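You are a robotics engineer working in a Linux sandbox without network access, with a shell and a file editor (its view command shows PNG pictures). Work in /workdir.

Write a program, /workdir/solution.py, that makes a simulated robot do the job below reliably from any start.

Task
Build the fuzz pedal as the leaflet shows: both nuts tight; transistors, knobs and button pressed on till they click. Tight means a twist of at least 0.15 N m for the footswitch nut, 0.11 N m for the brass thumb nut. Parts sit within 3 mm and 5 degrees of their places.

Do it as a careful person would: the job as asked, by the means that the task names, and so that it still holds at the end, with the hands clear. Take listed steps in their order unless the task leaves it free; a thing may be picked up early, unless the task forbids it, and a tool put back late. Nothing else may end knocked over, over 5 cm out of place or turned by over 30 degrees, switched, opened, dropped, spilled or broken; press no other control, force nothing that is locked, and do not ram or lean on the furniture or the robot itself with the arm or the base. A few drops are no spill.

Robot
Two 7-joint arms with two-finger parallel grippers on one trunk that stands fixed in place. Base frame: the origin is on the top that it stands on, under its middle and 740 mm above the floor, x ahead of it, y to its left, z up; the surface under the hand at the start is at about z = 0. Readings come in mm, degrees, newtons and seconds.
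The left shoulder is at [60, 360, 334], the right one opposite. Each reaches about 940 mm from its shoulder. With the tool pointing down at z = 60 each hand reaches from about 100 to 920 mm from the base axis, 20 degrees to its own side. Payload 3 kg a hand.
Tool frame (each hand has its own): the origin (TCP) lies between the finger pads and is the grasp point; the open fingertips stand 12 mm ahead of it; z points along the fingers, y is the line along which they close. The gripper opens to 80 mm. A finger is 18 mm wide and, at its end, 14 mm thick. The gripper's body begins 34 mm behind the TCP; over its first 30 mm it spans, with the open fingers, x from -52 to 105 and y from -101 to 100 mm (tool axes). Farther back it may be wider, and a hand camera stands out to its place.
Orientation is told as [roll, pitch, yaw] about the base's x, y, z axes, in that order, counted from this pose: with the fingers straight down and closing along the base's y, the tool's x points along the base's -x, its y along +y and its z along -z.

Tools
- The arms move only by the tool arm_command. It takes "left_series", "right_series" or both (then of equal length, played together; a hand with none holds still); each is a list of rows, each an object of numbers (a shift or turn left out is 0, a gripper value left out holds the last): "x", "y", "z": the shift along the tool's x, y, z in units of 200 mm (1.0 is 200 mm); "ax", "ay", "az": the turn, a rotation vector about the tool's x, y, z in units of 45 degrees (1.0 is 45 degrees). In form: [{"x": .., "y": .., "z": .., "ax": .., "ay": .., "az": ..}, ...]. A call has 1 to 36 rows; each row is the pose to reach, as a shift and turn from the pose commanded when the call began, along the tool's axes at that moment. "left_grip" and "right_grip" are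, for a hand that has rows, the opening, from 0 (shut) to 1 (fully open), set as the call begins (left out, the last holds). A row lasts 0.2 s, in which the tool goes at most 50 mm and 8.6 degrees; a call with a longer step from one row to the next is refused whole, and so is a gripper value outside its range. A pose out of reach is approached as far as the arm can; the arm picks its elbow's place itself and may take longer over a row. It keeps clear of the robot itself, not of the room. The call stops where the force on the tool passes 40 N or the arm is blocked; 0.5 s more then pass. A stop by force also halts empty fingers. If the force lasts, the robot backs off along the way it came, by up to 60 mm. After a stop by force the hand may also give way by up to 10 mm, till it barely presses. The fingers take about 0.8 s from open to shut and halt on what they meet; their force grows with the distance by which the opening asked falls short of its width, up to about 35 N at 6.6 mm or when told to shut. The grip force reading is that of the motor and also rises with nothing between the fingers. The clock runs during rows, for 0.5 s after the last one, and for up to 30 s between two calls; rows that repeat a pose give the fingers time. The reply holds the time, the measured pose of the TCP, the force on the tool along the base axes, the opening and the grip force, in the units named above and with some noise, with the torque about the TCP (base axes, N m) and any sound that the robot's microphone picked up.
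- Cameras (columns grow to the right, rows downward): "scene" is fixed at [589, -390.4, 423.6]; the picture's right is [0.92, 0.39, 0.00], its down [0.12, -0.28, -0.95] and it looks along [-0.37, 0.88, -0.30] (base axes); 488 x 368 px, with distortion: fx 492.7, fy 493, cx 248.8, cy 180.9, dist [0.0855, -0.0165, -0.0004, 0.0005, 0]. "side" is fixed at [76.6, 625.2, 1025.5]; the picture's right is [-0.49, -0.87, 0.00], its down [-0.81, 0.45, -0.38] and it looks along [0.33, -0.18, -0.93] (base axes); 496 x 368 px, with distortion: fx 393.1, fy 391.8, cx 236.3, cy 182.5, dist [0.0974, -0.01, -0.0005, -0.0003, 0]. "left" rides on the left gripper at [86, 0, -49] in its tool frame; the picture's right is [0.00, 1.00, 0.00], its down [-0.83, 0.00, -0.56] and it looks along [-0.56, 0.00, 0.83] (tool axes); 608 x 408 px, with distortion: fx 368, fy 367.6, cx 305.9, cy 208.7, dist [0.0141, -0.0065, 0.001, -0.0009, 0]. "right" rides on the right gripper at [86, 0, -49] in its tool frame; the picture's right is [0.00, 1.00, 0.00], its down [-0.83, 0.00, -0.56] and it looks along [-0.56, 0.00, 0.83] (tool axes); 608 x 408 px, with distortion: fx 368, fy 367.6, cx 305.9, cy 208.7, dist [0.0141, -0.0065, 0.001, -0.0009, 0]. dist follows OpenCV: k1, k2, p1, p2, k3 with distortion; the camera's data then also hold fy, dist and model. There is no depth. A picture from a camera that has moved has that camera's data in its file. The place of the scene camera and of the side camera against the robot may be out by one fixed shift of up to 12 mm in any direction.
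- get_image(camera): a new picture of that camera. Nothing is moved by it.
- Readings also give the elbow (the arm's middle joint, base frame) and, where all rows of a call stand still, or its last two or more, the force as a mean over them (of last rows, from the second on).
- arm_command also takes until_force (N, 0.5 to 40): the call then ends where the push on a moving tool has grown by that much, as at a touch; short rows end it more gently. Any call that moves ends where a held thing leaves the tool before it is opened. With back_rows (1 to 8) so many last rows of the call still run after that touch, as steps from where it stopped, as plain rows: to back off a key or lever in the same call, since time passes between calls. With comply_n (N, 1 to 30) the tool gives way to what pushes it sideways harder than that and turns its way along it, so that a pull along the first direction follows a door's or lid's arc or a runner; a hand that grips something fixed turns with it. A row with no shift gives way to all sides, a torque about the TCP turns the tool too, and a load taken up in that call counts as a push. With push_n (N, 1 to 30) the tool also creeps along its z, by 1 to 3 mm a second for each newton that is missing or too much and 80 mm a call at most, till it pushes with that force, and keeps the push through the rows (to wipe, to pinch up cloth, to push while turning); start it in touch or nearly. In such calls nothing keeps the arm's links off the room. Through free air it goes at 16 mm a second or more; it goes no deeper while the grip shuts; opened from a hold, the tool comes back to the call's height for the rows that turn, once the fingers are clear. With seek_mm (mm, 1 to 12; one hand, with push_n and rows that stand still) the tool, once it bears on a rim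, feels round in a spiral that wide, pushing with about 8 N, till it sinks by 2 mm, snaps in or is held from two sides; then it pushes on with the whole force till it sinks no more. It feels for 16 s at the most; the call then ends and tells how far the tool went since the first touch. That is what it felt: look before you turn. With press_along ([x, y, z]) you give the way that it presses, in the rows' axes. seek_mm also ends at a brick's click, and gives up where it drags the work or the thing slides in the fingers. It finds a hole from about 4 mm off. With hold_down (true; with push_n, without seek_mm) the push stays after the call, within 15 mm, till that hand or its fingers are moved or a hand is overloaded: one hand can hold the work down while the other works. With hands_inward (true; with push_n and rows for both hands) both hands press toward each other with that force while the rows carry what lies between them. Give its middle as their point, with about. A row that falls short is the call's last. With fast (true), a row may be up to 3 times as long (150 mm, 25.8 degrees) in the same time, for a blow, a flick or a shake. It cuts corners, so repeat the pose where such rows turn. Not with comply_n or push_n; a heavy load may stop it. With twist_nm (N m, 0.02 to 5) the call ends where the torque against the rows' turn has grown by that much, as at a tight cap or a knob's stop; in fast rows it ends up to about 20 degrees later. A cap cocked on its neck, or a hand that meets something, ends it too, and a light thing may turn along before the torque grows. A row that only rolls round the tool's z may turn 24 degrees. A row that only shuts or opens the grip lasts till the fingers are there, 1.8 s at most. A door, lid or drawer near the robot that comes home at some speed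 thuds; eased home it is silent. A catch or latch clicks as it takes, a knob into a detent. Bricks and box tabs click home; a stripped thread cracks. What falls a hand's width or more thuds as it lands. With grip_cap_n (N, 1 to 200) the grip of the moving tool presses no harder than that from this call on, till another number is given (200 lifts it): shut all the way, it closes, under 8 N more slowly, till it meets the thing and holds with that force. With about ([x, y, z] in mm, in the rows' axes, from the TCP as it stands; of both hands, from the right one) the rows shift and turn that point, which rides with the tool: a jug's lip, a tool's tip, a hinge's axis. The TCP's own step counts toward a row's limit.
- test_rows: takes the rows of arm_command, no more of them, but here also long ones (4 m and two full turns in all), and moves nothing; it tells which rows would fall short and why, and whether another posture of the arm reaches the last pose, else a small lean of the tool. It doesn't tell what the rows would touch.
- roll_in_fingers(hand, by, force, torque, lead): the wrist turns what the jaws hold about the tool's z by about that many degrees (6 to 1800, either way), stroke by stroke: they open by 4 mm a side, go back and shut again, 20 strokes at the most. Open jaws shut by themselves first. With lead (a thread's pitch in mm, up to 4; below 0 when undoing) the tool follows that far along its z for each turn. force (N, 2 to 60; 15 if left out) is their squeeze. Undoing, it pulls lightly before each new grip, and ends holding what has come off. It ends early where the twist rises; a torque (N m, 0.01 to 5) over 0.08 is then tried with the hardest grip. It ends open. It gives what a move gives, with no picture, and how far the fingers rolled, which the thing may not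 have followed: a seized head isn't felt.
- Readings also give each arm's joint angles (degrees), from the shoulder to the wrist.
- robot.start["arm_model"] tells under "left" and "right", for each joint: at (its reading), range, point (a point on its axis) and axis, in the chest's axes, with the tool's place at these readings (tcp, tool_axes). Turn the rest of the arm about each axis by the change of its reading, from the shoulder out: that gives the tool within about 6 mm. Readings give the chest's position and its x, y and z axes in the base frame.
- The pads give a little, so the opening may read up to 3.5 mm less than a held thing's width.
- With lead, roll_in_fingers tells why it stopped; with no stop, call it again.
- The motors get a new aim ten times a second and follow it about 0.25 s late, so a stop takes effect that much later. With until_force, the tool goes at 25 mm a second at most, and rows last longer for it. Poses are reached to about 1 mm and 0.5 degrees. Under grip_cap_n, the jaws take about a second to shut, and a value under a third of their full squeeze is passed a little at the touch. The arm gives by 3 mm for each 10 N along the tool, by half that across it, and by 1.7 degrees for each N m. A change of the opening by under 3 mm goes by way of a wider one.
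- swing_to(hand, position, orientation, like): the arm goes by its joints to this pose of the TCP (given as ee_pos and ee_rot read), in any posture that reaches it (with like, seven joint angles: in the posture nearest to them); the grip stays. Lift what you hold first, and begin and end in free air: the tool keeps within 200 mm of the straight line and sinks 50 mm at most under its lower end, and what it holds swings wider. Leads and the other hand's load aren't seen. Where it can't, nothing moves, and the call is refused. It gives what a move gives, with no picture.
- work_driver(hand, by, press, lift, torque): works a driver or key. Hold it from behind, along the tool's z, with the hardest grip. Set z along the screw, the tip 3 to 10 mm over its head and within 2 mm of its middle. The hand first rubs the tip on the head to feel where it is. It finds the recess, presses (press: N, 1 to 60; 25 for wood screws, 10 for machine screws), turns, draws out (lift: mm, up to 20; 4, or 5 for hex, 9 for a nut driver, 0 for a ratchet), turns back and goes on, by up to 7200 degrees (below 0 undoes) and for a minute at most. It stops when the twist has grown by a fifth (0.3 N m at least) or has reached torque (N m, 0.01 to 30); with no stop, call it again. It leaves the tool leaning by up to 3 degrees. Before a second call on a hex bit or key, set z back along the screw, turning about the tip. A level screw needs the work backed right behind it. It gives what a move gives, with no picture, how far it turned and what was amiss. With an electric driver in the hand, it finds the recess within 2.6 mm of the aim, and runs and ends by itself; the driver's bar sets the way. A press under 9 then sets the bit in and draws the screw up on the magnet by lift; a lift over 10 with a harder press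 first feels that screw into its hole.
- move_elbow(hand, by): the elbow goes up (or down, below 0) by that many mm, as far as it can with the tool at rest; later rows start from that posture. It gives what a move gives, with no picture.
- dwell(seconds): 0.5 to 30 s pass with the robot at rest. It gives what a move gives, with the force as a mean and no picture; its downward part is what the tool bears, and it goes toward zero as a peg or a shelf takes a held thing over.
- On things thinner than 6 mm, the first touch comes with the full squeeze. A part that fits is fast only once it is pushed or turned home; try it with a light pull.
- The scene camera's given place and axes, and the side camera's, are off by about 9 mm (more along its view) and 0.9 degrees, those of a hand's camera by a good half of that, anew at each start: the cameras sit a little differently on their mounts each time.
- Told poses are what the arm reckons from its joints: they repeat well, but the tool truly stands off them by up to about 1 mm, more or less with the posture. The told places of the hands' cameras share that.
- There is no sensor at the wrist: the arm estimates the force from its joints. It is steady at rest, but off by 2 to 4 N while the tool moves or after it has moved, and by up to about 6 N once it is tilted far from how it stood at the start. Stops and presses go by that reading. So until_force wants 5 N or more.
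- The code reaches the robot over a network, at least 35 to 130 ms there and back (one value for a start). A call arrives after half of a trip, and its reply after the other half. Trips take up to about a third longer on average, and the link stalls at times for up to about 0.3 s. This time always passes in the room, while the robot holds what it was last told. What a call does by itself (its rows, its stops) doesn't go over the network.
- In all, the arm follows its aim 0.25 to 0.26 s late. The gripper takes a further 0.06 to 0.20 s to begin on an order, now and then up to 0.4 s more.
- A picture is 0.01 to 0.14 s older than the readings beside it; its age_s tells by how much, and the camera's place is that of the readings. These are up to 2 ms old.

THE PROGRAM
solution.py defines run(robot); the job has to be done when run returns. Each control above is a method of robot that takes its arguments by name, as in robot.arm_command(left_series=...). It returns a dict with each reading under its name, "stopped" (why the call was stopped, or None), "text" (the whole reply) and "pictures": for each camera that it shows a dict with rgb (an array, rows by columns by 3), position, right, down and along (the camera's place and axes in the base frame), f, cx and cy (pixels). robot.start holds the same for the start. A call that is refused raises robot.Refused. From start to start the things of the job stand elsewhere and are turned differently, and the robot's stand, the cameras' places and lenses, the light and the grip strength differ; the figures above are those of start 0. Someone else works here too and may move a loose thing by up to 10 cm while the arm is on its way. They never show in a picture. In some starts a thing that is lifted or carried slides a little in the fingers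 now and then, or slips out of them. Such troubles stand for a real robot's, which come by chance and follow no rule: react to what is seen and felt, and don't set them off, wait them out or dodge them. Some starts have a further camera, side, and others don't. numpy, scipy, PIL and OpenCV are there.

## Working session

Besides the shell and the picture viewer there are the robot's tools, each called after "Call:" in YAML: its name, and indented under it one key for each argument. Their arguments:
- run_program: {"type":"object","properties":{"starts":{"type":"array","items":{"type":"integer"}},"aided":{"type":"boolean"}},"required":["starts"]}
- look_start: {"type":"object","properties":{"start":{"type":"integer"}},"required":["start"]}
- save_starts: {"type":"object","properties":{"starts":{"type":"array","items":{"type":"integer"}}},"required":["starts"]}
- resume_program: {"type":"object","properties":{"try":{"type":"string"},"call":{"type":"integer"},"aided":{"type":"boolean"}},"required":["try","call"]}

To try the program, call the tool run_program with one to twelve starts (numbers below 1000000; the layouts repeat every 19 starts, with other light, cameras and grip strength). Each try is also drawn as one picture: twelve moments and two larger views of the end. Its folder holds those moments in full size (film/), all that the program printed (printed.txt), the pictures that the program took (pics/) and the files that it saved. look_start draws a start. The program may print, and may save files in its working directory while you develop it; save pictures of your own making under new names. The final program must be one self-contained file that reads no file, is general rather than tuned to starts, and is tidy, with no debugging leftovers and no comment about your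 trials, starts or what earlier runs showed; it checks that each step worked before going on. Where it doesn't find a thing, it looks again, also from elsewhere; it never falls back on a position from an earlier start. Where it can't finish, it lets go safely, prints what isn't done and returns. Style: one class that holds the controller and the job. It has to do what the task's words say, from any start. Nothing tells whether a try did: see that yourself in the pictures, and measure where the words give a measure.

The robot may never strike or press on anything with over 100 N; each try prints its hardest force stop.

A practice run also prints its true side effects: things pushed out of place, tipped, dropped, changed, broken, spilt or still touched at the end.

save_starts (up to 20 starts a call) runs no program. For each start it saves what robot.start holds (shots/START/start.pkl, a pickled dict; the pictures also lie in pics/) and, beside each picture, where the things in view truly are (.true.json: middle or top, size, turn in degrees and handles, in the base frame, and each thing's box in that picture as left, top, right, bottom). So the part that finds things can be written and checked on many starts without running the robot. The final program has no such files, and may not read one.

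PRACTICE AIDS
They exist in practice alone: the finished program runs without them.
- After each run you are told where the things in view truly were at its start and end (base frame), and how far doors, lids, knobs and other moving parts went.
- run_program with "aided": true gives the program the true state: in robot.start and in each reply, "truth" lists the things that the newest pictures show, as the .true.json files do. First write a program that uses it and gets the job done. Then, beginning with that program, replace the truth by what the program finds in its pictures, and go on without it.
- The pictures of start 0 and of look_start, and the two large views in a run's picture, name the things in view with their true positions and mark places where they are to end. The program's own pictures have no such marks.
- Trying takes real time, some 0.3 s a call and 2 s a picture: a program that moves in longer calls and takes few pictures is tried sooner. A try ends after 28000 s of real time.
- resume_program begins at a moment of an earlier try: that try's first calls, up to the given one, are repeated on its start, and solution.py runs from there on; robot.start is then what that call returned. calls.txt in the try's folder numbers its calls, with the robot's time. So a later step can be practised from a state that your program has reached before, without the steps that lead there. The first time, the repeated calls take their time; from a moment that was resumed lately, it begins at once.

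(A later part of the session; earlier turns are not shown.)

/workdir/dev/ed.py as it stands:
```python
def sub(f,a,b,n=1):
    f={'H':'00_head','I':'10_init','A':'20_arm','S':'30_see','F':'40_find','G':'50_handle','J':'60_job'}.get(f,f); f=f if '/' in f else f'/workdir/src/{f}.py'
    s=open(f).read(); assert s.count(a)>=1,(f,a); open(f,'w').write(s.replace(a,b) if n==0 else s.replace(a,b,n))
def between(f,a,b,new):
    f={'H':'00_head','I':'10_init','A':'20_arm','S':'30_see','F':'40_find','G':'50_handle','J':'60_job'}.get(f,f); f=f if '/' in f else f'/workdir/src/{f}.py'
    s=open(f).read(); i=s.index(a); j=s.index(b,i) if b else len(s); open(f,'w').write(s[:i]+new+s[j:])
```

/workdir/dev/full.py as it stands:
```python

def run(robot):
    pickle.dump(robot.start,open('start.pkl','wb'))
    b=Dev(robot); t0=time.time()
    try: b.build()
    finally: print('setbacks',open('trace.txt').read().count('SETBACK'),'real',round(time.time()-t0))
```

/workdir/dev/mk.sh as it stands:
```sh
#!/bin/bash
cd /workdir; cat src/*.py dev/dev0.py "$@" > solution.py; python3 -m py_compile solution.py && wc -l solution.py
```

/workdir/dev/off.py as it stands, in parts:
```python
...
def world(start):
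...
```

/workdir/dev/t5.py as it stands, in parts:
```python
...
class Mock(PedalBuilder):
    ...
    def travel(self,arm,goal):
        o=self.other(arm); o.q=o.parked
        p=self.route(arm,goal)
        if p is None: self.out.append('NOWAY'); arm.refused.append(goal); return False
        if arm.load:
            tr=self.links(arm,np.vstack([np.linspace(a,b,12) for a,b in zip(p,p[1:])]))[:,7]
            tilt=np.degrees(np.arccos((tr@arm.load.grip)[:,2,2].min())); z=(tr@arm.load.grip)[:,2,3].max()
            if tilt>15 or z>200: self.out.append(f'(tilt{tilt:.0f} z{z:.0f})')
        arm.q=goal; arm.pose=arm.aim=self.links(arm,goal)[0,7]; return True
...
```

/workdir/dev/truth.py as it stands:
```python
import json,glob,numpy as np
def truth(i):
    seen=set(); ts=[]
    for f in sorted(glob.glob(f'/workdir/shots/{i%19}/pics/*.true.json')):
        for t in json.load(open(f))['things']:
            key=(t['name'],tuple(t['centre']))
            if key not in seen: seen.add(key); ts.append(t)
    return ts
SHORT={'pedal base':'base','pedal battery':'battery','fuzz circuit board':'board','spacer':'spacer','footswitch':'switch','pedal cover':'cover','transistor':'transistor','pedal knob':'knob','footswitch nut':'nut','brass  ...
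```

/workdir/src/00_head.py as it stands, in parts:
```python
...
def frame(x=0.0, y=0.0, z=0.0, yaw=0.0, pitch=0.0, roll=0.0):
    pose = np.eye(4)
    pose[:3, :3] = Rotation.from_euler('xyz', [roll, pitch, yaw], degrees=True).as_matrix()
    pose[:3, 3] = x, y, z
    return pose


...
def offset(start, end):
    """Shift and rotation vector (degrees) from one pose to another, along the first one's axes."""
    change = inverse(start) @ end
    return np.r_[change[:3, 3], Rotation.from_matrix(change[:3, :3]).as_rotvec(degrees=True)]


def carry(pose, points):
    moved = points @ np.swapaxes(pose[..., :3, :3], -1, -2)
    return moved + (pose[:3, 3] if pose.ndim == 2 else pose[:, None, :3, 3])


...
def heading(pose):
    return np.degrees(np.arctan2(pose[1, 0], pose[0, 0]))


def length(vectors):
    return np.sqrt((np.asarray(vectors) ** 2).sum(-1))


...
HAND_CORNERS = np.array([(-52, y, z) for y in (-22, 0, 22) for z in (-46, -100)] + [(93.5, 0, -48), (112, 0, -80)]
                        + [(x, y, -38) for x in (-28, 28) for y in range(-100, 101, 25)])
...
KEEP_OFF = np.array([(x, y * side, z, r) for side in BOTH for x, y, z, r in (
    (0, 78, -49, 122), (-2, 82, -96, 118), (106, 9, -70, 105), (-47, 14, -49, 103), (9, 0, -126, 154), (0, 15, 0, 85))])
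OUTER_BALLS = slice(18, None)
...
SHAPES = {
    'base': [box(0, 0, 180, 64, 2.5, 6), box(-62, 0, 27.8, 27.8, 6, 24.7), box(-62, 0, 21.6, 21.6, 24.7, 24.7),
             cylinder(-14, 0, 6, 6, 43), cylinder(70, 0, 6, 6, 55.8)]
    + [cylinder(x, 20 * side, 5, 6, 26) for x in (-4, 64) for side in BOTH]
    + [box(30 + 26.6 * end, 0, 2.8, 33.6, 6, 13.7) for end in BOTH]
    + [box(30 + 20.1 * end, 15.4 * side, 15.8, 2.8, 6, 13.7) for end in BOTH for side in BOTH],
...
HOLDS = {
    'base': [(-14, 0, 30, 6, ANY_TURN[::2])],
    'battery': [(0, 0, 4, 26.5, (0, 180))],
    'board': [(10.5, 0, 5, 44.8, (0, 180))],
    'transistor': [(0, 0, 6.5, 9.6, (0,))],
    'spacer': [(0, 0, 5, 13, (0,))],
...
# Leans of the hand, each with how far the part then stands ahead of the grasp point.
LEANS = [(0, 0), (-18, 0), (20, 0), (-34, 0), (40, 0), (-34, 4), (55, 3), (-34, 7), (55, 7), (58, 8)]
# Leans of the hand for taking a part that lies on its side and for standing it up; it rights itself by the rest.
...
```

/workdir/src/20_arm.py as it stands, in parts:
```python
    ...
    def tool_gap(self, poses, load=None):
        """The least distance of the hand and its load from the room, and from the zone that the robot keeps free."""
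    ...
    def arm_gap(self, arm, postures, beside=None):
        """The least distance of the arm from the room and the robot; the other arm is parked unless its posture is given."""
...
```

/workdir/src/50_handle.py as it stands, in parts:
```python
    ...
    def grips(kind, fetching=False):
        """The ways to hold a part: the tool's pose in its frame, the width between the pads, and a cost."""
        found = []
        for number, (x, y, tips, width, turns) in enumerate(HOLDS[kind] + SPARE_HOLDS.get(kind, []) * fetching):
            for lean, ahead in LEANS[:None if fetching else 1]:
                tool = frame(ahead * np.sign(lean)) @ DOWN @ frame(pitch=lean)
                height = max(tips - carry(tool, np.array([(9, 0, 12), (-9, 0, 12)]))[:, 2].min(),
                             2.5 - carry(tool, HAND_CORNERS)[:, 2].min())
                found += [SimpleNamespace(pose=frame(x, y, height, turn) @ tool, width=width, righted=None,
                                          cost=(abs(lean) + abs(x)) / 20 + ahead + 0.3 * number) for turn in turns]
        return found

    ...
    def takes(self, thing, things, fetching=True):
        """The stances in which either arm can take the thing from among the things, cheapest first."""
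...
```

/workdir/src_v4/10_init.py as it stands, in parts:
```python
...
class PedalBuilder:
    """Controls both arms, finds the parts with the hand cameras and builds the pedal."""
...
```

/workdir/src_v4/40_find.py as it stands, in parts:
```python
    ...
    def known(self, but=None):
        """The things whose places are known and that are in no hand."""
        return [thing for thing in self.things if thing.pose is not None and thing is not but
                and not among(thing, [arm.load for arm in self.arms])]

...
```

```bash
cd /workdir; grep -l "FAILED\|SETBACK\|NOWAY\|Error" /tmp/m_*.txt; grep -h "L58\|lean 58\|lean 55" /tmp/m_*.txt | cut -c1-150; python - <<'E'
exec(open('/workdir/dev/off.py').read())
b=world(12); t=[t for t in b.things if t.kind=='button'][0]
for a in b.arms: a.q=a.parked
for k in b.takes(t,b.known(t))[:12]: print(round(k.cost,1),k.arm.name,offset(np.eye(4),k.grip.pose).round(1),round(heading(k.place)),b.tool_gap(k.tool[None]).round(1),b.arm_gap(k.arm,k.posture).round(1))
E
```

```text
/tmp/m_14.txt
   shift button [168. 347.] -1 -> [260. 103.] -54 left c31 lean 58 at [ 8.  0. 22.]
   shift transistor [157. 294.] -35 -> [215.  23.] 45 right c23 lean 55 at [ 3.  0. 21.]
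   shift board [148. 551.] -144 -> [395.  98.] 99 left c23 lean 55 at [  9. -12.  34.]
   shift footswitch nut [161. 409.] 24 -> [335.  98.] -66 left c25 lean 55 at [ 3.  0. 19.]
   shift board [180. 375.] 100 -> [365. 613.] 0 left c18 lean 55 at [ 12. -17.  34.]
   shift knob [135. 436.] 17 -> [350.  98.] -71 left c32 lean 58 at [ 8.  0. 22.]
```

```bash
cd /workdir; tr -s ' \n' ' ' < /tmp/m_14.txt | cut -c1-900; echo; python - <<'E'
exec(open('dev/ed.py').read())
sub('H',"(55, 3), (-34, 7), (55, 7), (58, 8)]","(55, 4), (-34, 7), (55, 7), (58, 7)]")
between('G',"                height = max(tips","                found += [SimpleNamespace(pose=frame(x, y, height",'''                corner = carry(tool, np.array([(9, 0, 12), (-9, 0, 12)]))[:, 2].min()
                height = max(tips - corner, 2.5 - carry(tool, HAND_CORNERS)[:, 2].min())
                if height + corner > max(tips, SHAPES[kind][0][6] - 3.5) + 0.5:
                    continue
''')
E
python - <<'E'
exec(open('/workdir/dev/off.py').read())
for k in HOLDS: print(k,len(PedalBuilder.grips(k,True)),sorted({round(np.degrees(np.arccos(-g.pose[2,2]))) for g in PedalBuilder.grips(k,True)}))
for s,kind in ((12,'button'),(2,'knob'),(17,'footswitch nut')):
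    b=world(s); t=min([t for t in b.things if t.kind==kind],key=lambda t:length(t.pose[:2,3]-(60,360)))
    for a in b.arms: a.q=a.parked
    for k in b.takes(t,[])[:5]: print(s,round(k.cost,1),k.arm.name,offset(np.eye(4),k.grip.pose).round(1),round(heading(k.place)),b.tool_gap(k.tool[None]).round(1),b.arm_gap(k.arm,k.posture).round(1))
E
```

```text
14 shift button [496. 230.] 9 -> [365. -32.] -30 right c6 lean 18 at [ 0. 0. 17.] r3 shift board [174. 58.] -59 -> [275. 28.] -22 right c2 lean 0 at [10. 14. 32.] r3 r3 r3 r2 shift spacer [142. 212.] 129 -> [410. 88.] 128 right c3 lean 18 at [ 0. 0. 19.] r2 r3 r5 (tilt11 z226) shift thumb nut [567. 449.] -36 -> [410. 88.] 113 left c12 lean 0 at [ 0. 0. 14.] l3/260 l7/280 NOWAY SETBACK the arm found no way (tilt16 z225) l4 shift knob [194. 446.] -22 -> [395. 88.] -97 left c15 lean 40 at [ 0. 0. 18.] l3 r3 (29s) 
<stdin>:2: RuntimeWarning: invalid value encountered in arccos
Traceback (most recent call last):
  File "<stdin>", line 2, in <module>
ValueError: cannot convert float NaN to integer
```

```bash
cd /workdir; python - <<'E'
exec(open('/workdir/dev/off.py').read())
for k in HOLDS: print(k,len(PedalBuilder.grips(k,True)),sorted({round(np.degrees(np.arccos(min(1,-g.pose[2,2])))) for g in PedalBuilder.grips(k,True)}))
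for s,kind in ((12,'button'),(2,'knob'),(17,'footswitch nut')):
    b=world(s); t=min([t for t in b.things if t.kind==kind],key=lambda t:length(t.pose[:2,3]-(60,360)))
    for a in b.arms: a.q=a.parked
    for k in b.takes(t,[])[:4]: print(s,round(k.cost,1),k.arm.name,offset(np.eye(4),k.grip.pose).round(1),round(heading(k.place)),b.tool_gap(k.tool[None]).round(1),b.arm_gap(k.arm,k.posture).round(1))
E
sed "s/if p is None: self.out.append('NOWAY')/if p is None: print('NOWAY',arm.name,np.degrees(arm.q).round(),np.degrees(goal).round(),self.links(arm,[arm.q,goal])[:,7,:3,3],self.arm_gap(arm,[arm.q,goal]),self.lowest(arm,self.links(arm,[arm.q,goal])[:,7]),arm.load and arm.load.kind)/" dev/t5.py > dev/t31.py; python dev/t31.py 14 | head -5 | cut -c1-200
```

```text
base 280 [0, 18, 20, 34, 40, 55, 58]
battery 80 [0, 18, 20, 34, 40, 55, 58]
board 258 [0, 18, 20, 34, 40, 55, 58]
transistor 20 [0, 18, 20, 34, 40, 55, 58]
spacer 20 [0, 18, 20, 34, 40, 55, 58]
footswitch 50 [0, 18, 20, 34, 40, 55, 58]
cover 120 [0, 18, 20, 34, 40, 55, 58]
thumb nut 9 [0, 18, 20, 34, 40, 55]
footswitch nut 9 [0, 18, 20, 34, 40, 55]
knob 10 [0, 18, 20, 34, 40, 55, 58]
button 9 [0, 18, 20, 34, 40, 55]
2 17.9 left [   7.     0.    22.2   -0.  -122.    -0. ] 17 [9.9] [48.9]
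17 16.2 left [   4.     0.    18.7   -0.  -125.    -0. ] 24 [8.3] [63.3]
17 16.6 left [   7.     0.    18.7   -0.  -125.    -0. ] 24 [11.3] [62.1]
17 18.7 left [   7.     0.    18.7   -0.  -125.    -0. ] 9 [8.9] [62.2]
17 19.0 left [   4.     0.    18.7   -0.  -125.    -0. ] 9 [6.] [64.9]
NOWAY left [ -68.  -18.   36. -171.   25.  154.  -50.] [ -16.   19.   23. -138.  -17.  155. -110.] [[299.6  162.37 135.5 ]
 [545.92 439.12  87.  ]] [ 5.89 15.77] [123.5  75. ] None
14 
   shift button [496. 230.] 9 -> [365. -32.] -30 right c6 lean 18 at [ 0.  0. 17.]
   r3 
```

```bash
cd /workdir; python - <<'E'
exec(open('dev/ed.py').read())
sub('H',"(106, 9, -70, 105)","(106, 9, -70, 103)")
sub('H',"(55, 7), (58, 7)]","(55, 7), (58, 7), (55, 9)]")
exec(open('/workdir/dev/off.py').read())
for s,kind in ((12,'button'),(2,'knob')):
    b=world(s); t=min([t for t in b.things if t.kind==kind],key=lambda t:length(t.pose[:2,3]-(60,360)))
    for a in b.arms: a.q=a.parked
    for k in b.takes(t,[])[:5]: print(s,round(k.cost,1),k.arm.name,offset(np.eye(4),k.grip.pose).round(1),round(heading(k.place)),b.tool_gap(k.tool[None]).round(1),b.arm_gap(k.arm,k.posture).round(1))
E
grep -h "pick button.*-125" -A5 runs/*/trace.txt | cut -c1-120 | tr -s ' ' | head; bash dev/mk.sh dev/full.py
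```

```text
12 21.0 left [   9.     0.    18.7   -0.  -125.    -0. ] -1 [8.4] [91.4]
12 21.3 left [   7.     0.    18.7   -0.  -125.    -0. ] -1 [6.4] [89.9]
12 21.5 right [   9.     0.    18.7   -0.  -125.    -0. ] -16 [6.9] [93.4]
12 22.8 left [   9.     0.    18.7   -0.  -125.    -0. ] -16 [6.9] [49.6]
12 24.0 left [   9.     0.    18.7   -0.  -125.    -0. ] 14 [5.9] [50.3]
2 16.5 left [   7.     0.    22.2   -0.  -122.    -0. ] 17 [11.9] [48.9]
2 22.1 left [   9.     0.    18.7   -0.  -125.    -0. ] 17 [7.7] [52.8]
2 22.3 left [   7.     0.    18.7   -0.  -125.    -0. ] 17 [5.9] [53.4]
1981 solution.py
```

Call:
run_program:
  starts: [134,135,136,137,138,139,140,141,143,144,145,146]
  aided: true

```text
start 134: the program ran to its end; ended at 1359 s after 851 calls; force stops 0; side effects: none; picture: runs/056_start134/film.png
truly, at the start (base frame, mm): pedal base middle [254.0, 181.0, 29.0], turned -105.0 degrees; pedal battery middle [425.0, 124.0, 9.0], turned 81.0 degrees; fuzz circuit board middle [414.0, 41.0, 18.0], turned 87.0 degrees; spacer middle [468.0, -38.0, 9.0], turned 107.0 degrees; spacer middle [97.0, 52.0, 9.0], turned -55.0 degrees; footswitch middle [495.0, -82.0, 25.0], turned 51.0 degrees; pedal cover middle [347.0, 280.0, 22.0], turned -88.0 degrees; transistor middle [311.0, 3.0, 8.0], turned 75.0 degrees; pedal knob middle [232.0, 332.0, 8.0], turned 67.0 degrees; transistor middle [325.0, 58.0, 8.0], turned 25.0 degrees; pedal knob middle [204.0, 282.0, 8.0], turned -14.0 degrees; footswitch nut middle [494.0, 486.0, 5.0], turned -106.0 degrees; brass thumb nut middle [355.0, 356.0, 6.0], turned -53.0 degrees; footswitch button middle [290.0, 382.0, 6.0], turned -141.0 degrees; pedal leaflet middle [622.0,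 141.0, 133.0], turned -90.0 degrees; switch tip middle [436.0, -135.0, 9.0], turned -90.0 degrees
truly, at the end (base frame, mm): pedal base middle [250.0, 177.0, 29.0], turned -110.0 degrees; pedal battery middle [278.0, 167.0, 15.0], turned -110.0 degrees; fuzz circuit board middle [277.0, 168.0, 44.0], turned -110.0 degrees; spacer middle [237.0, 181.0, 37.0], turned 116.0 degrees; spacer middle [316.0, 152.0, 37.0], turned -120.0 degrees; footswitch middle [192.0, 199.0, 43.0], turned 159.0 degrees; pedal cover middle [250.0, 178.0, 28.0], turned -111.0 degrees; transistor middle [256.0, 161.0, 36.0], turned 84.0 degrees; pedal knob middle [281.0, 150.0, 59.0], turned 92.0 degrees; transistor middle [265.0, 186.0, 36.0], turned 30.0 degrees; pedal knob middle [292.0, 178.0, 59.0], turned -80.0 degrees; footswitch nut middle [192.0, 199.0, 53.0], turned -22.0 degrees; brass thumb nut middle [316.0, 152.0, 54.0], turned -117.0 degrees; footswitch button middle [192.0, 199.0, 67.0], turned 153.0 degrees
setbacks 2 real 2072

start 135: the program ran to its end; ended at 1387 s after 876 calls; force stops 0; side effects: none; picture: runs/056_start135/film.png
truly, at the start (base frame, mm): pedal base middle [313.0, 183.0, 29.0], turned -86.0 degrees; pedal battery middle [438.0, 264.0, 9.0], turned 89.0 degrees; fuzz circuit board middle [319.0, 403.0, 18.0], turned -67.0 degrees; spacer middle [266.0, 48.0, 9.0], turned -40.0 degrees; spacer middle [477.0, 159.0, 9.0], turned -134.0 degrees; footswitch middle [331.0, 304.0, 25.0], turned 2.0 degrees; pedal cover middle [459.0, 393.0, 22.0], turned 177.0 degrees; transistor middle [209.0, 416.0, 8.0], turned 64.0 degrees; pedal knob middle [135.0, 436.0, 8.0], turned -178.0 degrees; transistor middle [496.0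, 196.0, 8.0], turned 79.0 degrees; pedal knob middle [183.0, 267.0, 8.0], turned -23.0 degrees; footswitch nut middle [444.0, 525.0, 5.0], turned 117.0 degrees; brass thumb nut middle [304.0, 545.0, 6.0], turned 101.0 degrees; footswitch button middle [349.0, 531.0, 6.0], turned 172.0 degrees; pedal leaflet middle [620.0, 270.0, 133.0], turned -90.0 degrees; switch tip middle [436.0, -35.0, 9.0], turned -90.0 degrees
truly, at the end (base frame, mm): pedal base middle [313.0, 184.0, 29.0], turned -86.0 degrees; pedal battery middle [342.0, 185.0, 15.0], turned -86.0 degrees; fuzz circuit board middle [341.0, 186.0, 44.0], turned -87.0 degrees; spacer middle [299.0, 183.0, 37.0], turned 52.0 degrees; spacer middle [383.0, 188.0, 37.0], turned -130.0 degrees; footswitch middle [251.0, 180.0, 43.0], turned 0.0 degrees; pedal cover middle [313.0, 184.0, 28.0], turned -87.0 degrees; transistor middle [324.0, 171.0, 36.0], turned 21.0 degrees; pedal knob middle [352.0, 172.0, 59.0], turned 50.0 degrees; transistor middle [322.0, 198.0, 36.0], turned -6.0 degrees; pedal knob middle [350.0, 201.0, 59.0], turned -65.0 degrees; brass thumb nut middle [383.0, 189.0, 54.0], turned -53.0 degrees; footswitch button middle [251.0, 180.0, 67.0], turned 161.0 degrees
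setbacks 2 real 2012

start 136: the program ran to its end; ended at 1314 s after 846 calls; force stops 0; side effects: none; picture: runs/056_start136/film.png
truly, at the start (base frame, mm): pedal base middle [286.0, 208.0, 29.0], turned 92.0 degrees; pedal battery middle [435.0, 274.0, 9.0], turned 29.0 degrees; fuzz circuit board middle [233.0, -33.0, 18.0], turned -178.0 degrees; spacer middle [384.0, 61.0, 9.0], turned -169.0 degrees; spacer middle [409.0, 177.0, 9.0], turned 39.0 degrees; footswitch middle [482.0, -78.0, 25.0], turned -169.0 degrees; pedal cover middle [378.0, 412.0, 22.0], turned -155.0 degrees; transistor middle [299.0, 20.0, 8.0], turned -33.0 degrees; pedal knob middle [248.0, 457.0, 8.0], turned 6.0 degrees; transistor middle [473.0, 194.0, 8.0], turned -154.0 degrees; pedal knob middle [97.0, 189.0, 8.0], turned 20.0 degrees; footswitch nut middle [409.0, 129.0, 5.0], turned -113.0 degrees; brass thumb nut middle [438.0, 219.0, 6.0], turned 35.0 degrees; footswitch button middle [195.0, 306.0, 6.0], turned -13.0 degrees; pedal leaflet middle [601.0, 221.0, 133.0], turned -88.0 degrees; switch tip middle [436.0, -135.0, 9.0], turned -90.0 degrees
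truly, at the end (base frame, mm): pedal base middle [288.0, 209.0, 29.0], turned 91.0 degrees; pedal battery middle [258.0, 209.0, 15.0], turned 91.0 degrees; fuzz circuit board middle [261.0, 209.0, 44.0], turned 91.0 degrees; spacer middle [302.0, 210.0, 37.0], turned 151.0 degrees; spacer middle [218.0, 209.0, 37.0], turned 91.0 degrees; footswitch middle [350.0, 210.0, 43.0], turned 177.0 degrees; pedal cover middle [288.0, 210.0, 28.0], turned 91.0 degrees; transistor middle [278.0, 196.0, 36.0], turned -18.0 degrees; pedal knob middle [250.0, 224.0, 59.0], turned -8.0 degrees; transistor middle [278.0, 223.0, 36.0], turned -93.0 degrees; pedal knob middle [250.0, 195.0, 59.0], turned 20.0 degrees; footswitch nut middle [350.0, 210.0, 53.0], turned -156.0 degrees; brass thumb nut middle [218.0, 208.0, 54.0], turned 104.0 degrees; footswitch button middle [350.0, 210.0, 67.0], turned 32.0 degrees
setbacks 0 real 1917

start 137: the program ran to its end; ended at 1099 s after 675 calls; force stops 0; side effects: none; picture: runs/056_start137/film.png
truly, at the start (base frame, mm): pedal base middle [308.0, 112.0, 29.0], turned 2.0 degrees; pedal battery middle [184.0, 65.0, 9.0], turned -151.0 degrees; fuzz circuit board middle [445.0, 1.0, 18.0], turned 89.0 degrees; spacer middle [195.0, 294.0, 9.0], turned -19.0 degrees; spacer middle [359.0, 231.0, 9.0], turned -111.0 degrees; footswitch middle [408.0, -91.0, 25.0], turned 74.0 degrees; pedal cover middle [443.0, 371.0, 22.0], turned -3.0 degrees; transistor middle [405.0, 179.0, 8.0], turned -7.0 degrees; pedal knob middle [423.0, 225.0, 8.0], turned -41.0 degrees; transistor middle [465.0, 69.0, 8.0], turned 179.0 degrees; pedal knob middle [161.0, 133.0, 8.0], turned 50.0 degrees; footswitch nut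 middle [259.0, 334.0, 5.0], turned 104.0 degrees; brass thumb nut middle [251.0, 396.0, 6.0], turned 84.0 degrees; footswitch button middle [306.0, 268.0, 6.0], turned -47.0 degrees; pedal leaflet middle [617.0, 96.0, 133.0], turned -90.0 degrees; switch tip middle [436.0, -135.0, 9.0], turned -90.0 degrees
truly, at the end (base frame, mm): pedal base middle [246.0, 56.0, 29.0], turned 87.0 degrees; pedal battery middle [216.0, 58.0, 15.0], turned 87.0 degrees; fuzz circuit board middle [218.0, 57.0, 44.0], turned 87.0 degrees; spacer middle [260.0, 55.0, 37.0], turned -31.0 degrees; footswitch middle [308.0, 52.0, 43.0], turned 173.0 degrees; pedal cover middle [245.0, 55.0, 28.0], turned 86.0 degrees; transistor middle [235.0, 43.0, 36.0], turned 98.0 degrees; pedal knob middle [207.0, 43.0, 59.0], turned -45.0 degrees; transistor middle [236.0, 70.0, 36.0], turned -63.0 degrees; pedal knob middle [209.0, 72.0, 59.0], turned 30.0 degrees; footswitch nut middle [308.0, 52.0, 53.0], turned 100.0 degrees; brass thumb nut middle [176.0, 60.0, 54.0], turned 174.0 degrees; footswitch button middle [308.0, 52.0, 67.0], turned -51.0 degrees
setbacks 1 real 1605

start 138: the program ran to its end; ended at 1207 s after 739 calls; force stops 0; side effects: none; picture: runs/056_start138/film.png
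truly, at the start (base frame, mm): pedal base middle [412.0, 138.0, 29.0], turned 88.0 degrees; pedal battery middle [348.0, -1.0, 9.0], turned 138.0 degrees; fuzz circuit board middle [272.0, 291.0, 18.0], turned -84.0 degrees; spacer middle [261.0, -67.0, 9.0], turned 73.0 degrees; spacer middle [289.0, -36.0, 9.0], turned 76.0 degrees; footswitch middle [436.0, -5.0, 25.0], turned -68.0 degrees; pedal cover middle [118.0, 158.0, 22.0], turned -158.0 degrees; transistor middle [196.0, -110.0, 8.0], turned -47.0 degrees; pedal knob middle [372.0, 377.0, 8.0], turned -75.0 degrees; transistor middle [253.0, 186.0, 8.0], turned -79.0 degrees; pedal knob middle [296.0, 237.0, 8.0], turned -95.0 degrees; footswitch nut middle [199.0, 395.0, 5.0], turned 165.0 degrees; brass thumb nut middle [452.0, 246.0, 6.0], turned -81.0 degrees; footswitch button middle [210.0, 172.0, 6.0], turned 40.0 degrees; pedal leaflet middle [620.0, 170.0, 133.0], turned -90.0 degrees; switch tip middle [436.0, -135.0, 9.0], turned -90.0 degrees
truly, at the end (base frame, mm): pedal base middle [359.0, 104.0, 29.0], turned 154.0 degrees; pedal battery middle [345.0, 77.0, 15.0], turned 153.0 degrees; fuzz circuit board middle [346.0, 79.0, 44.0], turned 154.0 degrees; spacer middle [327.0, 41.0, 37.0], turned 123.0 degrees; spacer middle [364.0, 116.0, 37.0], turned 112.0 degrees; footswitch middle [386.0, 159.0, 43.0], turned -29.0 degrees; pedal cover middle [358.0, 104.0, 28.0], turned 154.0 degrees; transistor middle [342.0, 101.0, 36.0], turned 32.0 degrees; pedal knob middle [328.0, 76.0, 59.0], turned -161.0 degrees; transistor middle [366.0, 89.0, 36.0], turned -31.0 degrees; pedal knob middle [354.0, 63.0, 59.0], turned -106.0 degrees; footswitch nut middle [386.0, 159.0, 53.0], turned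 140.0 degrees; brass thumb nut middle [328.0, 41.0, 54.0], turned 1.0 degrees; footswitch button middle [386.0, 159.0, 67.0], turned 28.0 degrees
setbacks 0 real 1811

start 139: the program ran to its end; ended at 1148 s after 707 calls; force stops 0; side effects: none; picture: runs/056_start139/film.png
truly, at the start (base frame, mm): pedal base middle [377.0, 162.0, 29.0], turned -90.0 degrees; pedal battery middle [207.0, -59.0, 9.0], turned -83.0 degrees; fuzz circuit board middle [349.0, 15.0, 18.0], turned -91.0 degrees; spacer middle [463.0, -8.0, 9.0], turned -123.0 degrees; spacer middle [249.0, 10.0, 9.0], turned -49.0 degrees; footswitch middle [253.0, 59.0, 25.0], turned -68.0 degrees; pedal cover middle [317.0, 328.0, 22.0], turned -92.0 degrees; transistor middle [242.0, 116.0, 8.0], turned 132.0 degrees; pedal knob middle [404.0, 414.0, 8.0], turned 87.0 degrees; transistor middle [499.0, -97.0, 8.0], turned -101.0 degrees; pedal knob middle [448.0, 445.0, 8.0], turned 88.0 degrees; footswitch nut middle [98.0, 218.0, 5.0], turned 169.0 degrees; brass thumb nut middle [398.0, 258.0, 6.0], turned -34.0 degrees; footswitch button middle [243.0, 243.0, 6.0], turned 167.0 degrees; pedal leaflet middle [609.0, 150.0, 133.0], turned -86.0 degrees; switch tip middle [436.0, -135.0, 9.0], turned -90.0 degrees
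truly, at the end (base frame, mm): pedal base middle [377.0, 162.0, 29.0], turned -90.0 degrees; pedal battery middle [408.0, 162.0, 15.0], turned -91.0 degrees; fuzz circuit board middle [405.0, 162.0, 44.0], turned -90.0 degrees; spacer middle [463.0, -8.0, 9.0], turned -123.0 degrees; spacer middle [249.0, 10.0, 9.0], turned -49.0 degrees; footswitch middle [253.0, 59.0, 25.0], turned -68.0 degrees; pedal cover middle [317.0, 328.0, 22.0], turned -92.0 degrees; transistor middle [387.0, 175.0, 36.0], turned 102.0 degrees; pedal knob middle [404.0, 414.0, 8.0], turned 87.0 degrees; transistor middle [485.0, -189.0, 8.0], turned -106.0 degrees; pedal knob middle [448.0, 445.0, 8.0], turned 88.0 degrees; footswitch nut middle [98.0, 218.0, 5.0], turned 169.0 degrees; brass thumb nut middle [398.0, 258.0, 6.0], turned -34.0 degrees; footswitch button middle [243.0, 243.0, 6.0], turned 167.0 degrees
Not done: transistor, spacer, spacer, footswitch, cover, thumb nut, footswitch nut, knob, knob, button (the transistor is nowhere to be seen).
setbacks 9 real 1236

start 140: the program ran to its end; ended at 1377 s after 901 calls; force stops 0; side effects: none; picture: runs/056_start140/film.png
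truly, at the start (base frame, mm): pedal base middle [396.0, 163.0, 29.0], turned -75.0 degrees; pedal battery middle [237.0, 137.0, 9.0], turned -152.0 degrees; fuzz circuit board middle [250.0, 36.0, 18.0], turned -88.0 degrees; spacer middle [337.0, -62.0, 9.0], turned -91.0 degrees; spacer middle [150.0, -6.0, 9.0], turned 130.0 degrees; footswitch middle [455.0, 50.0, 25.0], turned 74.0 degrees; pedal cover middle [347.0, 288.0, 22.0], turned 84.0 degrees; transistor middle [229.0, 264.0, 8.0], turned -97.0 degrees; pedal knob middle [258.0, 198.0, 8.0], turned 38.0 degrees; transistor middle [330.0, 28.0, 8.0], turned -139.0 degrees; pedal knob middle [175.0, 314.0, 8.0], turned -80.0 degrees; footswitch nut middle [89.0, 228.0, 5.0], turned 80.0 degrees; brass thumb nut middle [372.0, 363.0, 6.0], turned -13.0 degrees; footswitch button middle [436.0, 357.0, 6.0], turned 138.0 degrees; pedal leaflet middle [613.0, 176.0, 133.0], turned -89.0 degrees; switch tip middle [436.0, -135.0, 9.0], turned -90.0 degrees
truly, at the end (base frame, mm): pedal base middle [398.0, 165.0, 29.0], turned -76.0 degrees; pedal battery middle [427.0, 173.0, 15.0], turned -77.0 degrees; fuzz circuit board middle [425.0, 173.0, 44.0], turned -76.0 degrees; spacer middle [384.0, 162.0, 37.0], turned -167.0 degrees; spacer middle [466.0, 182.0, 37.0], turned -6.0 degrees; footswitch middle [338.0, 151.0, 43.0], turned 102.0 degrees; pedal cover middle [398.0, 166.0, 28.0], turned -76.0 degrees; transistor middle [411.0, 155.0, 36.0], turned -132.0 degrees; pedal knob middle [431.0, 189.0, 59.0], turned -8.0 degrees; transistor middle [404.0, 181.0, 36.0], turned -96.0 degrees; pedal knob middle [438.0, 161.0, 59.0], turned -157.0 degrees; footswitch nut middle [338.0, 151.0, 53.0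], turned 52.0 degrees; brass thumb nut middle [466.0, 182.0, 54.0], turned -21.0 degrees; footswitch button middle [338.0, 151.0, 67.0], turned 76.0 degrees
setbacks 1 real 2163

start 141: the program ran to its end; ended at 1309 s after 835 calls; force stops 0; side effects: none; picture: runs/056_start141/film.png
truly, at the start (base frame, mm): pedal base middle [266.0, 181.0, 29.0], turned 85.0 degrees; pedal battery middle [410.0, 64.0, 9.0], turned -116.0 degrees; fuzz circuit board middle [432.0, 147.0, 18.0], turned -71.0 degrees; spacer middle [433.0, -70.0, 9.0], turned -94.0 degrees; spacer middle [318.0, 32.0, 9.0], turned -98.0 degrees; footswitch middle [240.0, -95.0, 25.0], turned -165.0 degrees; pedal cover middle [317.0, 283.0, 22.0], turned -95.0 degrees; transistor middle [249.0, 53.0, 8.0], turned 118.0 degrees; pedal knob middle [116.0, 245.0, 8.0], turned -166.0 degrees; transistor middle [385.0, 14.0, 8.0], turned 73.0 degrees; pedal knob middle [454.0, 317.0, 8.0], turned -95.0 degrees; footswitch nut middle [141.0, 195.0, 5.0], turned 77.0 degrees; brass thumb nut middle [260.0, 351.0, 6.0], turned -70.0 degrees; footswitch button middle [384.0, 396.0, 6.0], turned 155.0 degrees; pedal leaflet middle [611.0, 180.0, 133.0], turned -90.0 degrees; switch tip middle [436.0, -135.0, 9.0], turned -90.0 degrees
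truly, at the end (base frame, mm): pedal base middle [274.0, 149.0, 29.0], turned 25.0 degrees; pedal battery middle [262.0, 177.0, 15.0], turned 25.0 degrees; fuzz circuit board middle [263.0, 174.0, 44.0], turned 24.0 degrees; spacer middle [245.0, 213.0, 37.0], turned -9.0 degrees; spacer middle [280.0, 136.0, 37.0], turned -99.0 degrees; footswitch middle [300.0, 94.0, 43.0], turned -156.0 degrees; pedal cover middle [274.0, 150.0, 28.0], turned 25.0 degrees; pedal knob middle [272.0, 189.0, 59.0], turned -112.0 degrees; transistor middle [258.0, 152.0, 36.0], turned 78.0 degrees; pedal knob middle [245.0, 177.0, 59.0], turned -40.0 degrees; footswitch nut middle [300.0, 94.0, 53.0], turned -17.0 degrees; brass thumb nut middle [245.0, 213.0, 54.0], turned -166.0 degrees; footswitch button middle [300.0, 94.0, 67.0], turned 88.0 degrees
setbacks 0 real 2051

start 143: the program ran to its end; ended at 319 s after 197 calls; force stops 0; side effects: none; picture: runs/056_start143/film.png
truly, at the start (base frame, mm): pedal base middle [188.0, 167.0, 29.0], turned -115.0 degrees; pedal battery middle [302.0, -41.0, 9.0], turned 118.0 degrees; fuzz circuit board middle [443.0, 4.0, 18.0], turned -50.0 degrees; spacer middle [384.0, -87.0, 9.0], turned 98.0 degrees; spacer middle [360.0, 144.0, 9.0], turned -111.0 degrees; footswitch middle [421.0, 107.0, 25.0], turned 136.0 degrees; pedal cover middle [417.0, 287.0, 22.0], turned 112.0 degrees; transistor middle [430.0, 161.0, 8.0], turned -14.0 degrees; pedal knob middle [232.0, 42.0, 8.0], turned 179.0 degrees; transistor middle [196.0, -50.0, 8.0], turned 60.0 degrees; pedal knob middle [494.0, 389.0, 8.0], turned 158.0 degrees; footswitch nut middle [234.0, 340.0, 5.0], turned 99.0 degrees; brass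 thumb nut middle [404.0, 458.0, 6.0], turned -108.0 degrees; footswitch button middle [412.0, 377.0, 6.0], turned 58.0 degrees; pedal leaflet middle [623.0, 183.0, 133.0], turned -90.0 degrees; switch tip middle [436.0, -135.0, 9.0], turned -90.0 degrees
truly, at the end (base frame, mm): pedal base middle [199.0, 158.0, 29.0], turned -85.0 degrees; pedal battery middle [229.0, 161.0, 15.0], turned -85.0 degrees; fuzz circuit board middle [226.0, 161.0, 44.0], turned -85.0 degrees; spacer middle [384.0, -87.0, 9.0], turned 98.0 degrees; spacer middle [360.0, 144.0, 9.0], turned -111.0 degrees; footswitch middle [421.0, 107.0, 25.0], turned 136.0 degrees; pedal cover middle [417.0, 287.0, 22.0], turned 112.0 degrees; transistor middle [345.0, 200.0, 5.0], turned -69.0 degrees; pedal knob middle [232.0, 42.0, 8.0], turned 179.0 degrees; transistor middle [207.0, 173.0, 36.0], turned 80.0 degrees; footswitch nut middle [234.0, 340.0, 5.0], turned 99.0 degrees; brass thumb nut middle [404.0, 458.0, 6.0], turned -108.0 degrees; footswitch button middle [412.0, 377.0, 6.0], turned 58.0 degrees
Not done: transistor, spacer, spacer, footswitch, cover, thumb nut, footswitch nut, knob, knob, button (the transistor is out of reach).
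setbacks 13 real 550

start 144: the program ran to its end; ended at 1059 s after 659 calls; force stops 1, the hardest at 40 N; side effects: none; picture: runs/056_start144/film.png
truly, at the start (base frame, mm): pedal base middle [321.0, 184.0, 29.0], turned 97.0 degrees; pedal battery middle [421.0, 23.0, 9.0], turned -12.0 degrees; fuzz circuit board middle [291.0, 3.0, 18.0], turned -88.0 degrees; spacer middle [235.0, -96.0, 9.0], turned 41.0 degrees; spacer middle [164.0, 294.0, 9.0], turned 160.0 degrees; footswitch middle [467.0, 87.0, 25.0], turned 3.0 degrees; pedal cover middle [357.0, 362.0, 22.0], turned -21.0 degrees; pedal knob middle [240.0, 258.0, 8.0], turned -5.0 degrees; pedal knob middle [484.0, 127.0, 8.0], turned -48.0 degrees; footswitch nut middle [318.0, 487.0, 5.0], turned -89.0 degrees; brass thumb nut middle [441.0, 469.0, 6.0], turned -27.0 degrees; footswitch button middle [209.0, 374.0, 6.0], turned -99.0 degrees; pedal leaflet middle [612.0, 170.0, 133.0], turned -90.0 degrees; control knob middle [366.0, -135.0, 8.0], turned -90.0 degrees; black pickup middle [396.0, -205.0, 16.0], turned -94.0 degrees
truly, at the end (base frame, mm): pedal base middle [421.0, 143.0, 29.0], turned -140.0 degrees; pedal battery middle [441.0, 120.0, 15.0], turned -140.0 degrees; fuzz circuit board middle [440.0, 122.0, 44.0], turned -140.0 degrees; spacer middle [413.0, 154.0, 37.0], turned -101.0 degrees; spacer middle [467.0, 89.0, 37.0], turned -119.0 degrees; footswitch middle [382.0, 191.0, 43.0], turned 127.0 degrees; pedal cover middle [422.0, 143.0, 28.0], turned -140.0 degrees; pedal knob middle [457.0, 123.0, 59.0], turned 155.0 degrees; pedal knob middle [486.0, 129.0, 8.0], turned -49.0 degrees; footswitch nut middle [382.0, 191.0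, 54.0], turned -144.0 degrees; brass thumb nut middle [466.0, 90.0, 54.0], turned 60.0 degrees; footswitch button middle [209.0, 374.0, 6.0], turned -99.0 degrees
Not done: knob, button (the knob is out of reach).
setbacks 10 real 1490

start 145: the program ran to its end; ended at 1012 s after 653 calls; force stops 0; side effects: none; picture: runs/056_start145/film.png
truly, at the start (base frame, mm): pedal base middle [321.0, 201.0, 29.0], turned -84.0 degrees; pedal battery middle [326.0, 108.0, 9.0], turned 152.0 degrees; fuzz circuit board middle [179.0, -20.0, 18.0], turned -105.0 degrees; spacer middle [294.0, 14.0, 9.0], turned -12.0 degrees; spacer middle [401.0, 100.0, 9.0], turned -101.0 degrees; footswitch middle [138.0, 162.0, 25.0], turned -149.0 degrees; pedal cover middle [378.0, 338.0, 22.0], turned -101.0 degrees; transistor middle [454.0, 96.0, 8.0], turned 84.0 degrees; pedal knob middle [226.0, 61.0, 8.0], turned -114.0 degrees; transistor middle [303.0, -33.0, 8.0], turned -130.0 degrees; pedal knob middle [454.0, 151.0, 8.0], turned -112.0 degrees; footswitch nut middle [371.0, 487.0, 5.0], turned 170.0 degrees; brass thumb nut middle [300.0, 414.0, 6.0], turned -75.0 degrees; footswitch button middle [168.0, 347.0, 6.0], turned -76.0 degrees; pedal leaflet middle [608.0, 166.0, 133.0], turned -93.0 degrees; switch tip middle [436.0, -135.0, 9.0], turned -90.0 degrees
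truly, at the end (base frame, mm): pedal base middle [282.0, 256.0, 29.0], turned -24.0 degrees; pedal battery middle [294.0, 283.0, 15.0], turned -24.0 degrees; fuzz circuit board middle [293.0, 283.0, 44.0], turned -24.0 degrees; spacer middle [310.0, 321.0, 37.0], turned 54.0 degrees; spacer middle [276.0, 244.0, 37.0], turned 25.0 degrees; footswitch middle [257.0, 200.0, 43.0], turned -27.0 degrees; pedal cover middle [281.0, 257.0, 28.0], turned -24.0 degrees; transistor middle [298.0, 261.0, 36.0], turned -177.0 degrees; pedal knob middle [284.0, 298.0, 59.0], turned -123.0 degrees; transistor middle [274.0, 272.0, 36.0], turned -8.0 degrees; pedal knob middle [310.0, 286.0, 59.0], turned -2.0 degrees; footswitch nut middle [257.0, 200.0, 53.0], turned 86.0 degrees; brass thumb nut middle [311.0, 320.0, 54.0], turned 2.0 degrees; footswitch button middle [168.0, 347.0, 6.0], turned -76.0 degrees
Not done: button (the button is out of reach).
setbacks 12 real 1505

start 146: the program ran to its end; ended at 305 s after 181 calls; force stops 0; side effects: fz can1 is still touched; picture: runs/056_start146/film.png
truly, at the start (base frame, mm): pedal base middle [311.0, 176.0, 29.0], turned -92.0 degrees; pedal battery middle [168.0, 268.0, 9.0], turned 6.0 degrees; fuzz circuit board middle [337.0, 41.0, 18.0], turned 32.0 degrees; spacer middle [315.0, -88.0, 9.0], turned -52.0 degrees; spacer middle [483.0, 30.0, 9.0], turned 69.0 degrees; footswitch middle [334.0, -45.0, 25.0], turned -41.0 degrees; pedal cover middle [298.0, 329.0, 22.0], turned -89.0 degrees; transistor middle [211.0, 69.0, 8.0], turned -4.0 degrees; pedal knob middle [444.0, 394.0, 8.0], turned -91.0 degrees; transistor middle [235.0, 102.0, 8.0], turned 126.0 degrees; pedal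 knob middle [440.0, 92.0, 8.0], turned -47.0 degrees; footswitch nut middle [272.0, 257.0, 5.0], turned -106.0 degrees; brass thumb nut middle [372.0, 263.0, 6.0], turned -78.0 degrees; footswitch button middle [328.0, 401.0, 6.0], turned 86.0 degrees; pedal leaflet middle [620.0, 170.0, 133.0], turned -90.0 degrees; switch tip middle [436.0, -135.0, 9.0], turned -90.0 degrees
truly, at the end (base frame, mm): pedal base middle [311.0, 176.0, 29.0], turned -92.0 degrees; pedal battery middle [340.0, 175.0, 15.0], turned -92.0 degrees; fuzz circuit board middle [338.0, 175.0, 44.0], turned -92.0 degrees; spacer middle [315.0, -88.0, 9.0], turned -52.0 degrees; spacer middle [483.0, 30.0, 9.0], turned 69.0 degrees; footswitch middle [334.0, -45.0, 25.0], turned -41.0 degrees; pedal cover middle [298.0, 329.0, 22.0], turned -89.0 degrees; transistor middle [321.0, 189.0, 36.0], turned 58.0 degrees; pedal knob middle [444.0, 394.0, 8.0], turned -91.0 degrees; transistor middle [460.0, 360.0, 642.0], turned 105.0 degrees; pedal knob middle [440.0, 92.0, 8.0], turned -47.0 degrees; footswitch nut middle [272.0, 257.0, 5.0], turned -106.0 degrees; brass thumb nut middle [372.0, 263.0, 6.0], turned -78.0 degrees; footswitch button middle [328.0, 401.0, 6.0], turned 86.0 degrees
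Not done: transistor, spacer, spacer, footswitch, cover, thumb nut, footswitch nut, knob, knob, button (the transistor could not be put down).
setbacks 19 real 525
```

```bash
cd /workdir; for s in 134 135 137 139 140 143 144 145 146; do echo "== $s"; grep SETBACK runs/056_start$s/trace.txt | cut -c1-100 | sed 's/SETBACK //' | awk '{k=$0; sub(/^[^]]*]/,"",k); if(k!=p) printf "%s; ", $0; else printf "+"; p=k} END{print ""}'; done; for s in 137 138 141 144 145; do echo "== $s"; grep "pick base\|swivelled\|tightened" runs/056_start$s/trace.txt | cut -c1-90; awk '/ swivel /{split($0,a,"]"); n=split(a[2],b," "); v=b[n]; if (v>3||v<-3) print}' runs/056_start$s/trace.txt | cut -c1-100; done
```

```text
== 134
[826s #520 p140] the footswitch nut is not where it was; +
== 135
[1272s #791 p196] the fingers met something on the way to the knob; +
== 137
[825s #492 p127] the cover is not where it was; 
== 139
[216s #127 p48] the fingers did not close on the transistor; [347s #209 p81] the transistor is nowhere to be seen; +++++++
== 140
[232s #136 p51] the fingers did not close on the transistor; 
== 143
[165s #86 p34] the battery is not where it was; [216s #118 p45] the board slipped out of the fingers; [246s #139 p53] the board has slid in the fingers; [287s #173 p62] the transistor slipped out of the fingers; [314s #195 p70] the transistor is out of reach; ++++++++
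== 144
[1014s #630 p152] the cover is not where it was; [1046s #656 p159] the knob is out of reach; ++++++++
== 145
[327s #232 p70] the footswitch did not go in; [657s #436 p111] the footswitch nut slipped out of the fingers; [774s #497 p119] the cover is not where it was; [998s #651 p157] the button is out of reach; ++++++++
== 146
[235s #135 p49] the transistor slipped out of the fingers; [275s #170 p61] the transistor could not be put down; +++++++++++++++++
== 137
[710s #433 p121] tightened 32 7.06 0
[1024s #616 p158] tightened 25 0.27 2
[710s #433 p121] swivel 0.36 [-0.49  8.9   0.    0.   -0.   -7.36]
[825s #492 p127] swivel 0.12 [-3.78 21.    0.   -0.   -0.   19.46]
== 138
[138s #78 p32] pick base left 3.40 [-14.     0.    42.   155.88 -90.     0.  ]
[181s #88 p36] swivelled [ 0.1   0.02  0.    0.   -0.   -0.22]
[803s #487 p136] tightened 47 0.74 1
[1116s #670 p172] tightened 26 1.61 2
[939s #562 p145] swivel 0.70 [-11.52  36.57  -0.    -0.     0.    35.97]
[1096s #658 p169] swivel 0.59 [-0.12 -3.13 -0.    0.    0.   -3.04]
== 141
[118s #65 p27] pick base right 3.64 [-14.     0.    42.   127.28 127.28   0.  ]
[166s #78 p31] swivelled [ 0.    0.44  0.   -0.   -0.    1.21]
[761s #486 p131] tightened 47 -0.29 0
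[1193s #752 p188] tightened 47 0.49 0
[900s #568 p142] swivel 0.44 [-0.6  -4.3   0.   -0.   -0.   -4.46]
[914s #576 p144] swivel 0.55 [-2.35  5.33 -0.    0.    0.    4.72]
== 144
[719s #458 p121] tightened 29 0.39 2
[990s #611 p148] tightened 17 5.90 0
[879s #539 p130] swivel 0.33 [-4.08 22.21 -0.   -0.    0.   21.19]
[941s #579 p140] swivel 0.36 [ 0.14  3.33 -0.   -0.    0.    3.08]
[990s #611 p148] swivel 0.33 [-0.09 -3.27  0.    0.   -0.   -3.06]
== 145
[616s #413 p108] tightened 16 -0.04 2
[943s #609 p147] tightened 22 0.48 2
[774s #497 p119] swivel 0.13 [-0.97  7.49 -0.    0.    0.    6.55]
```

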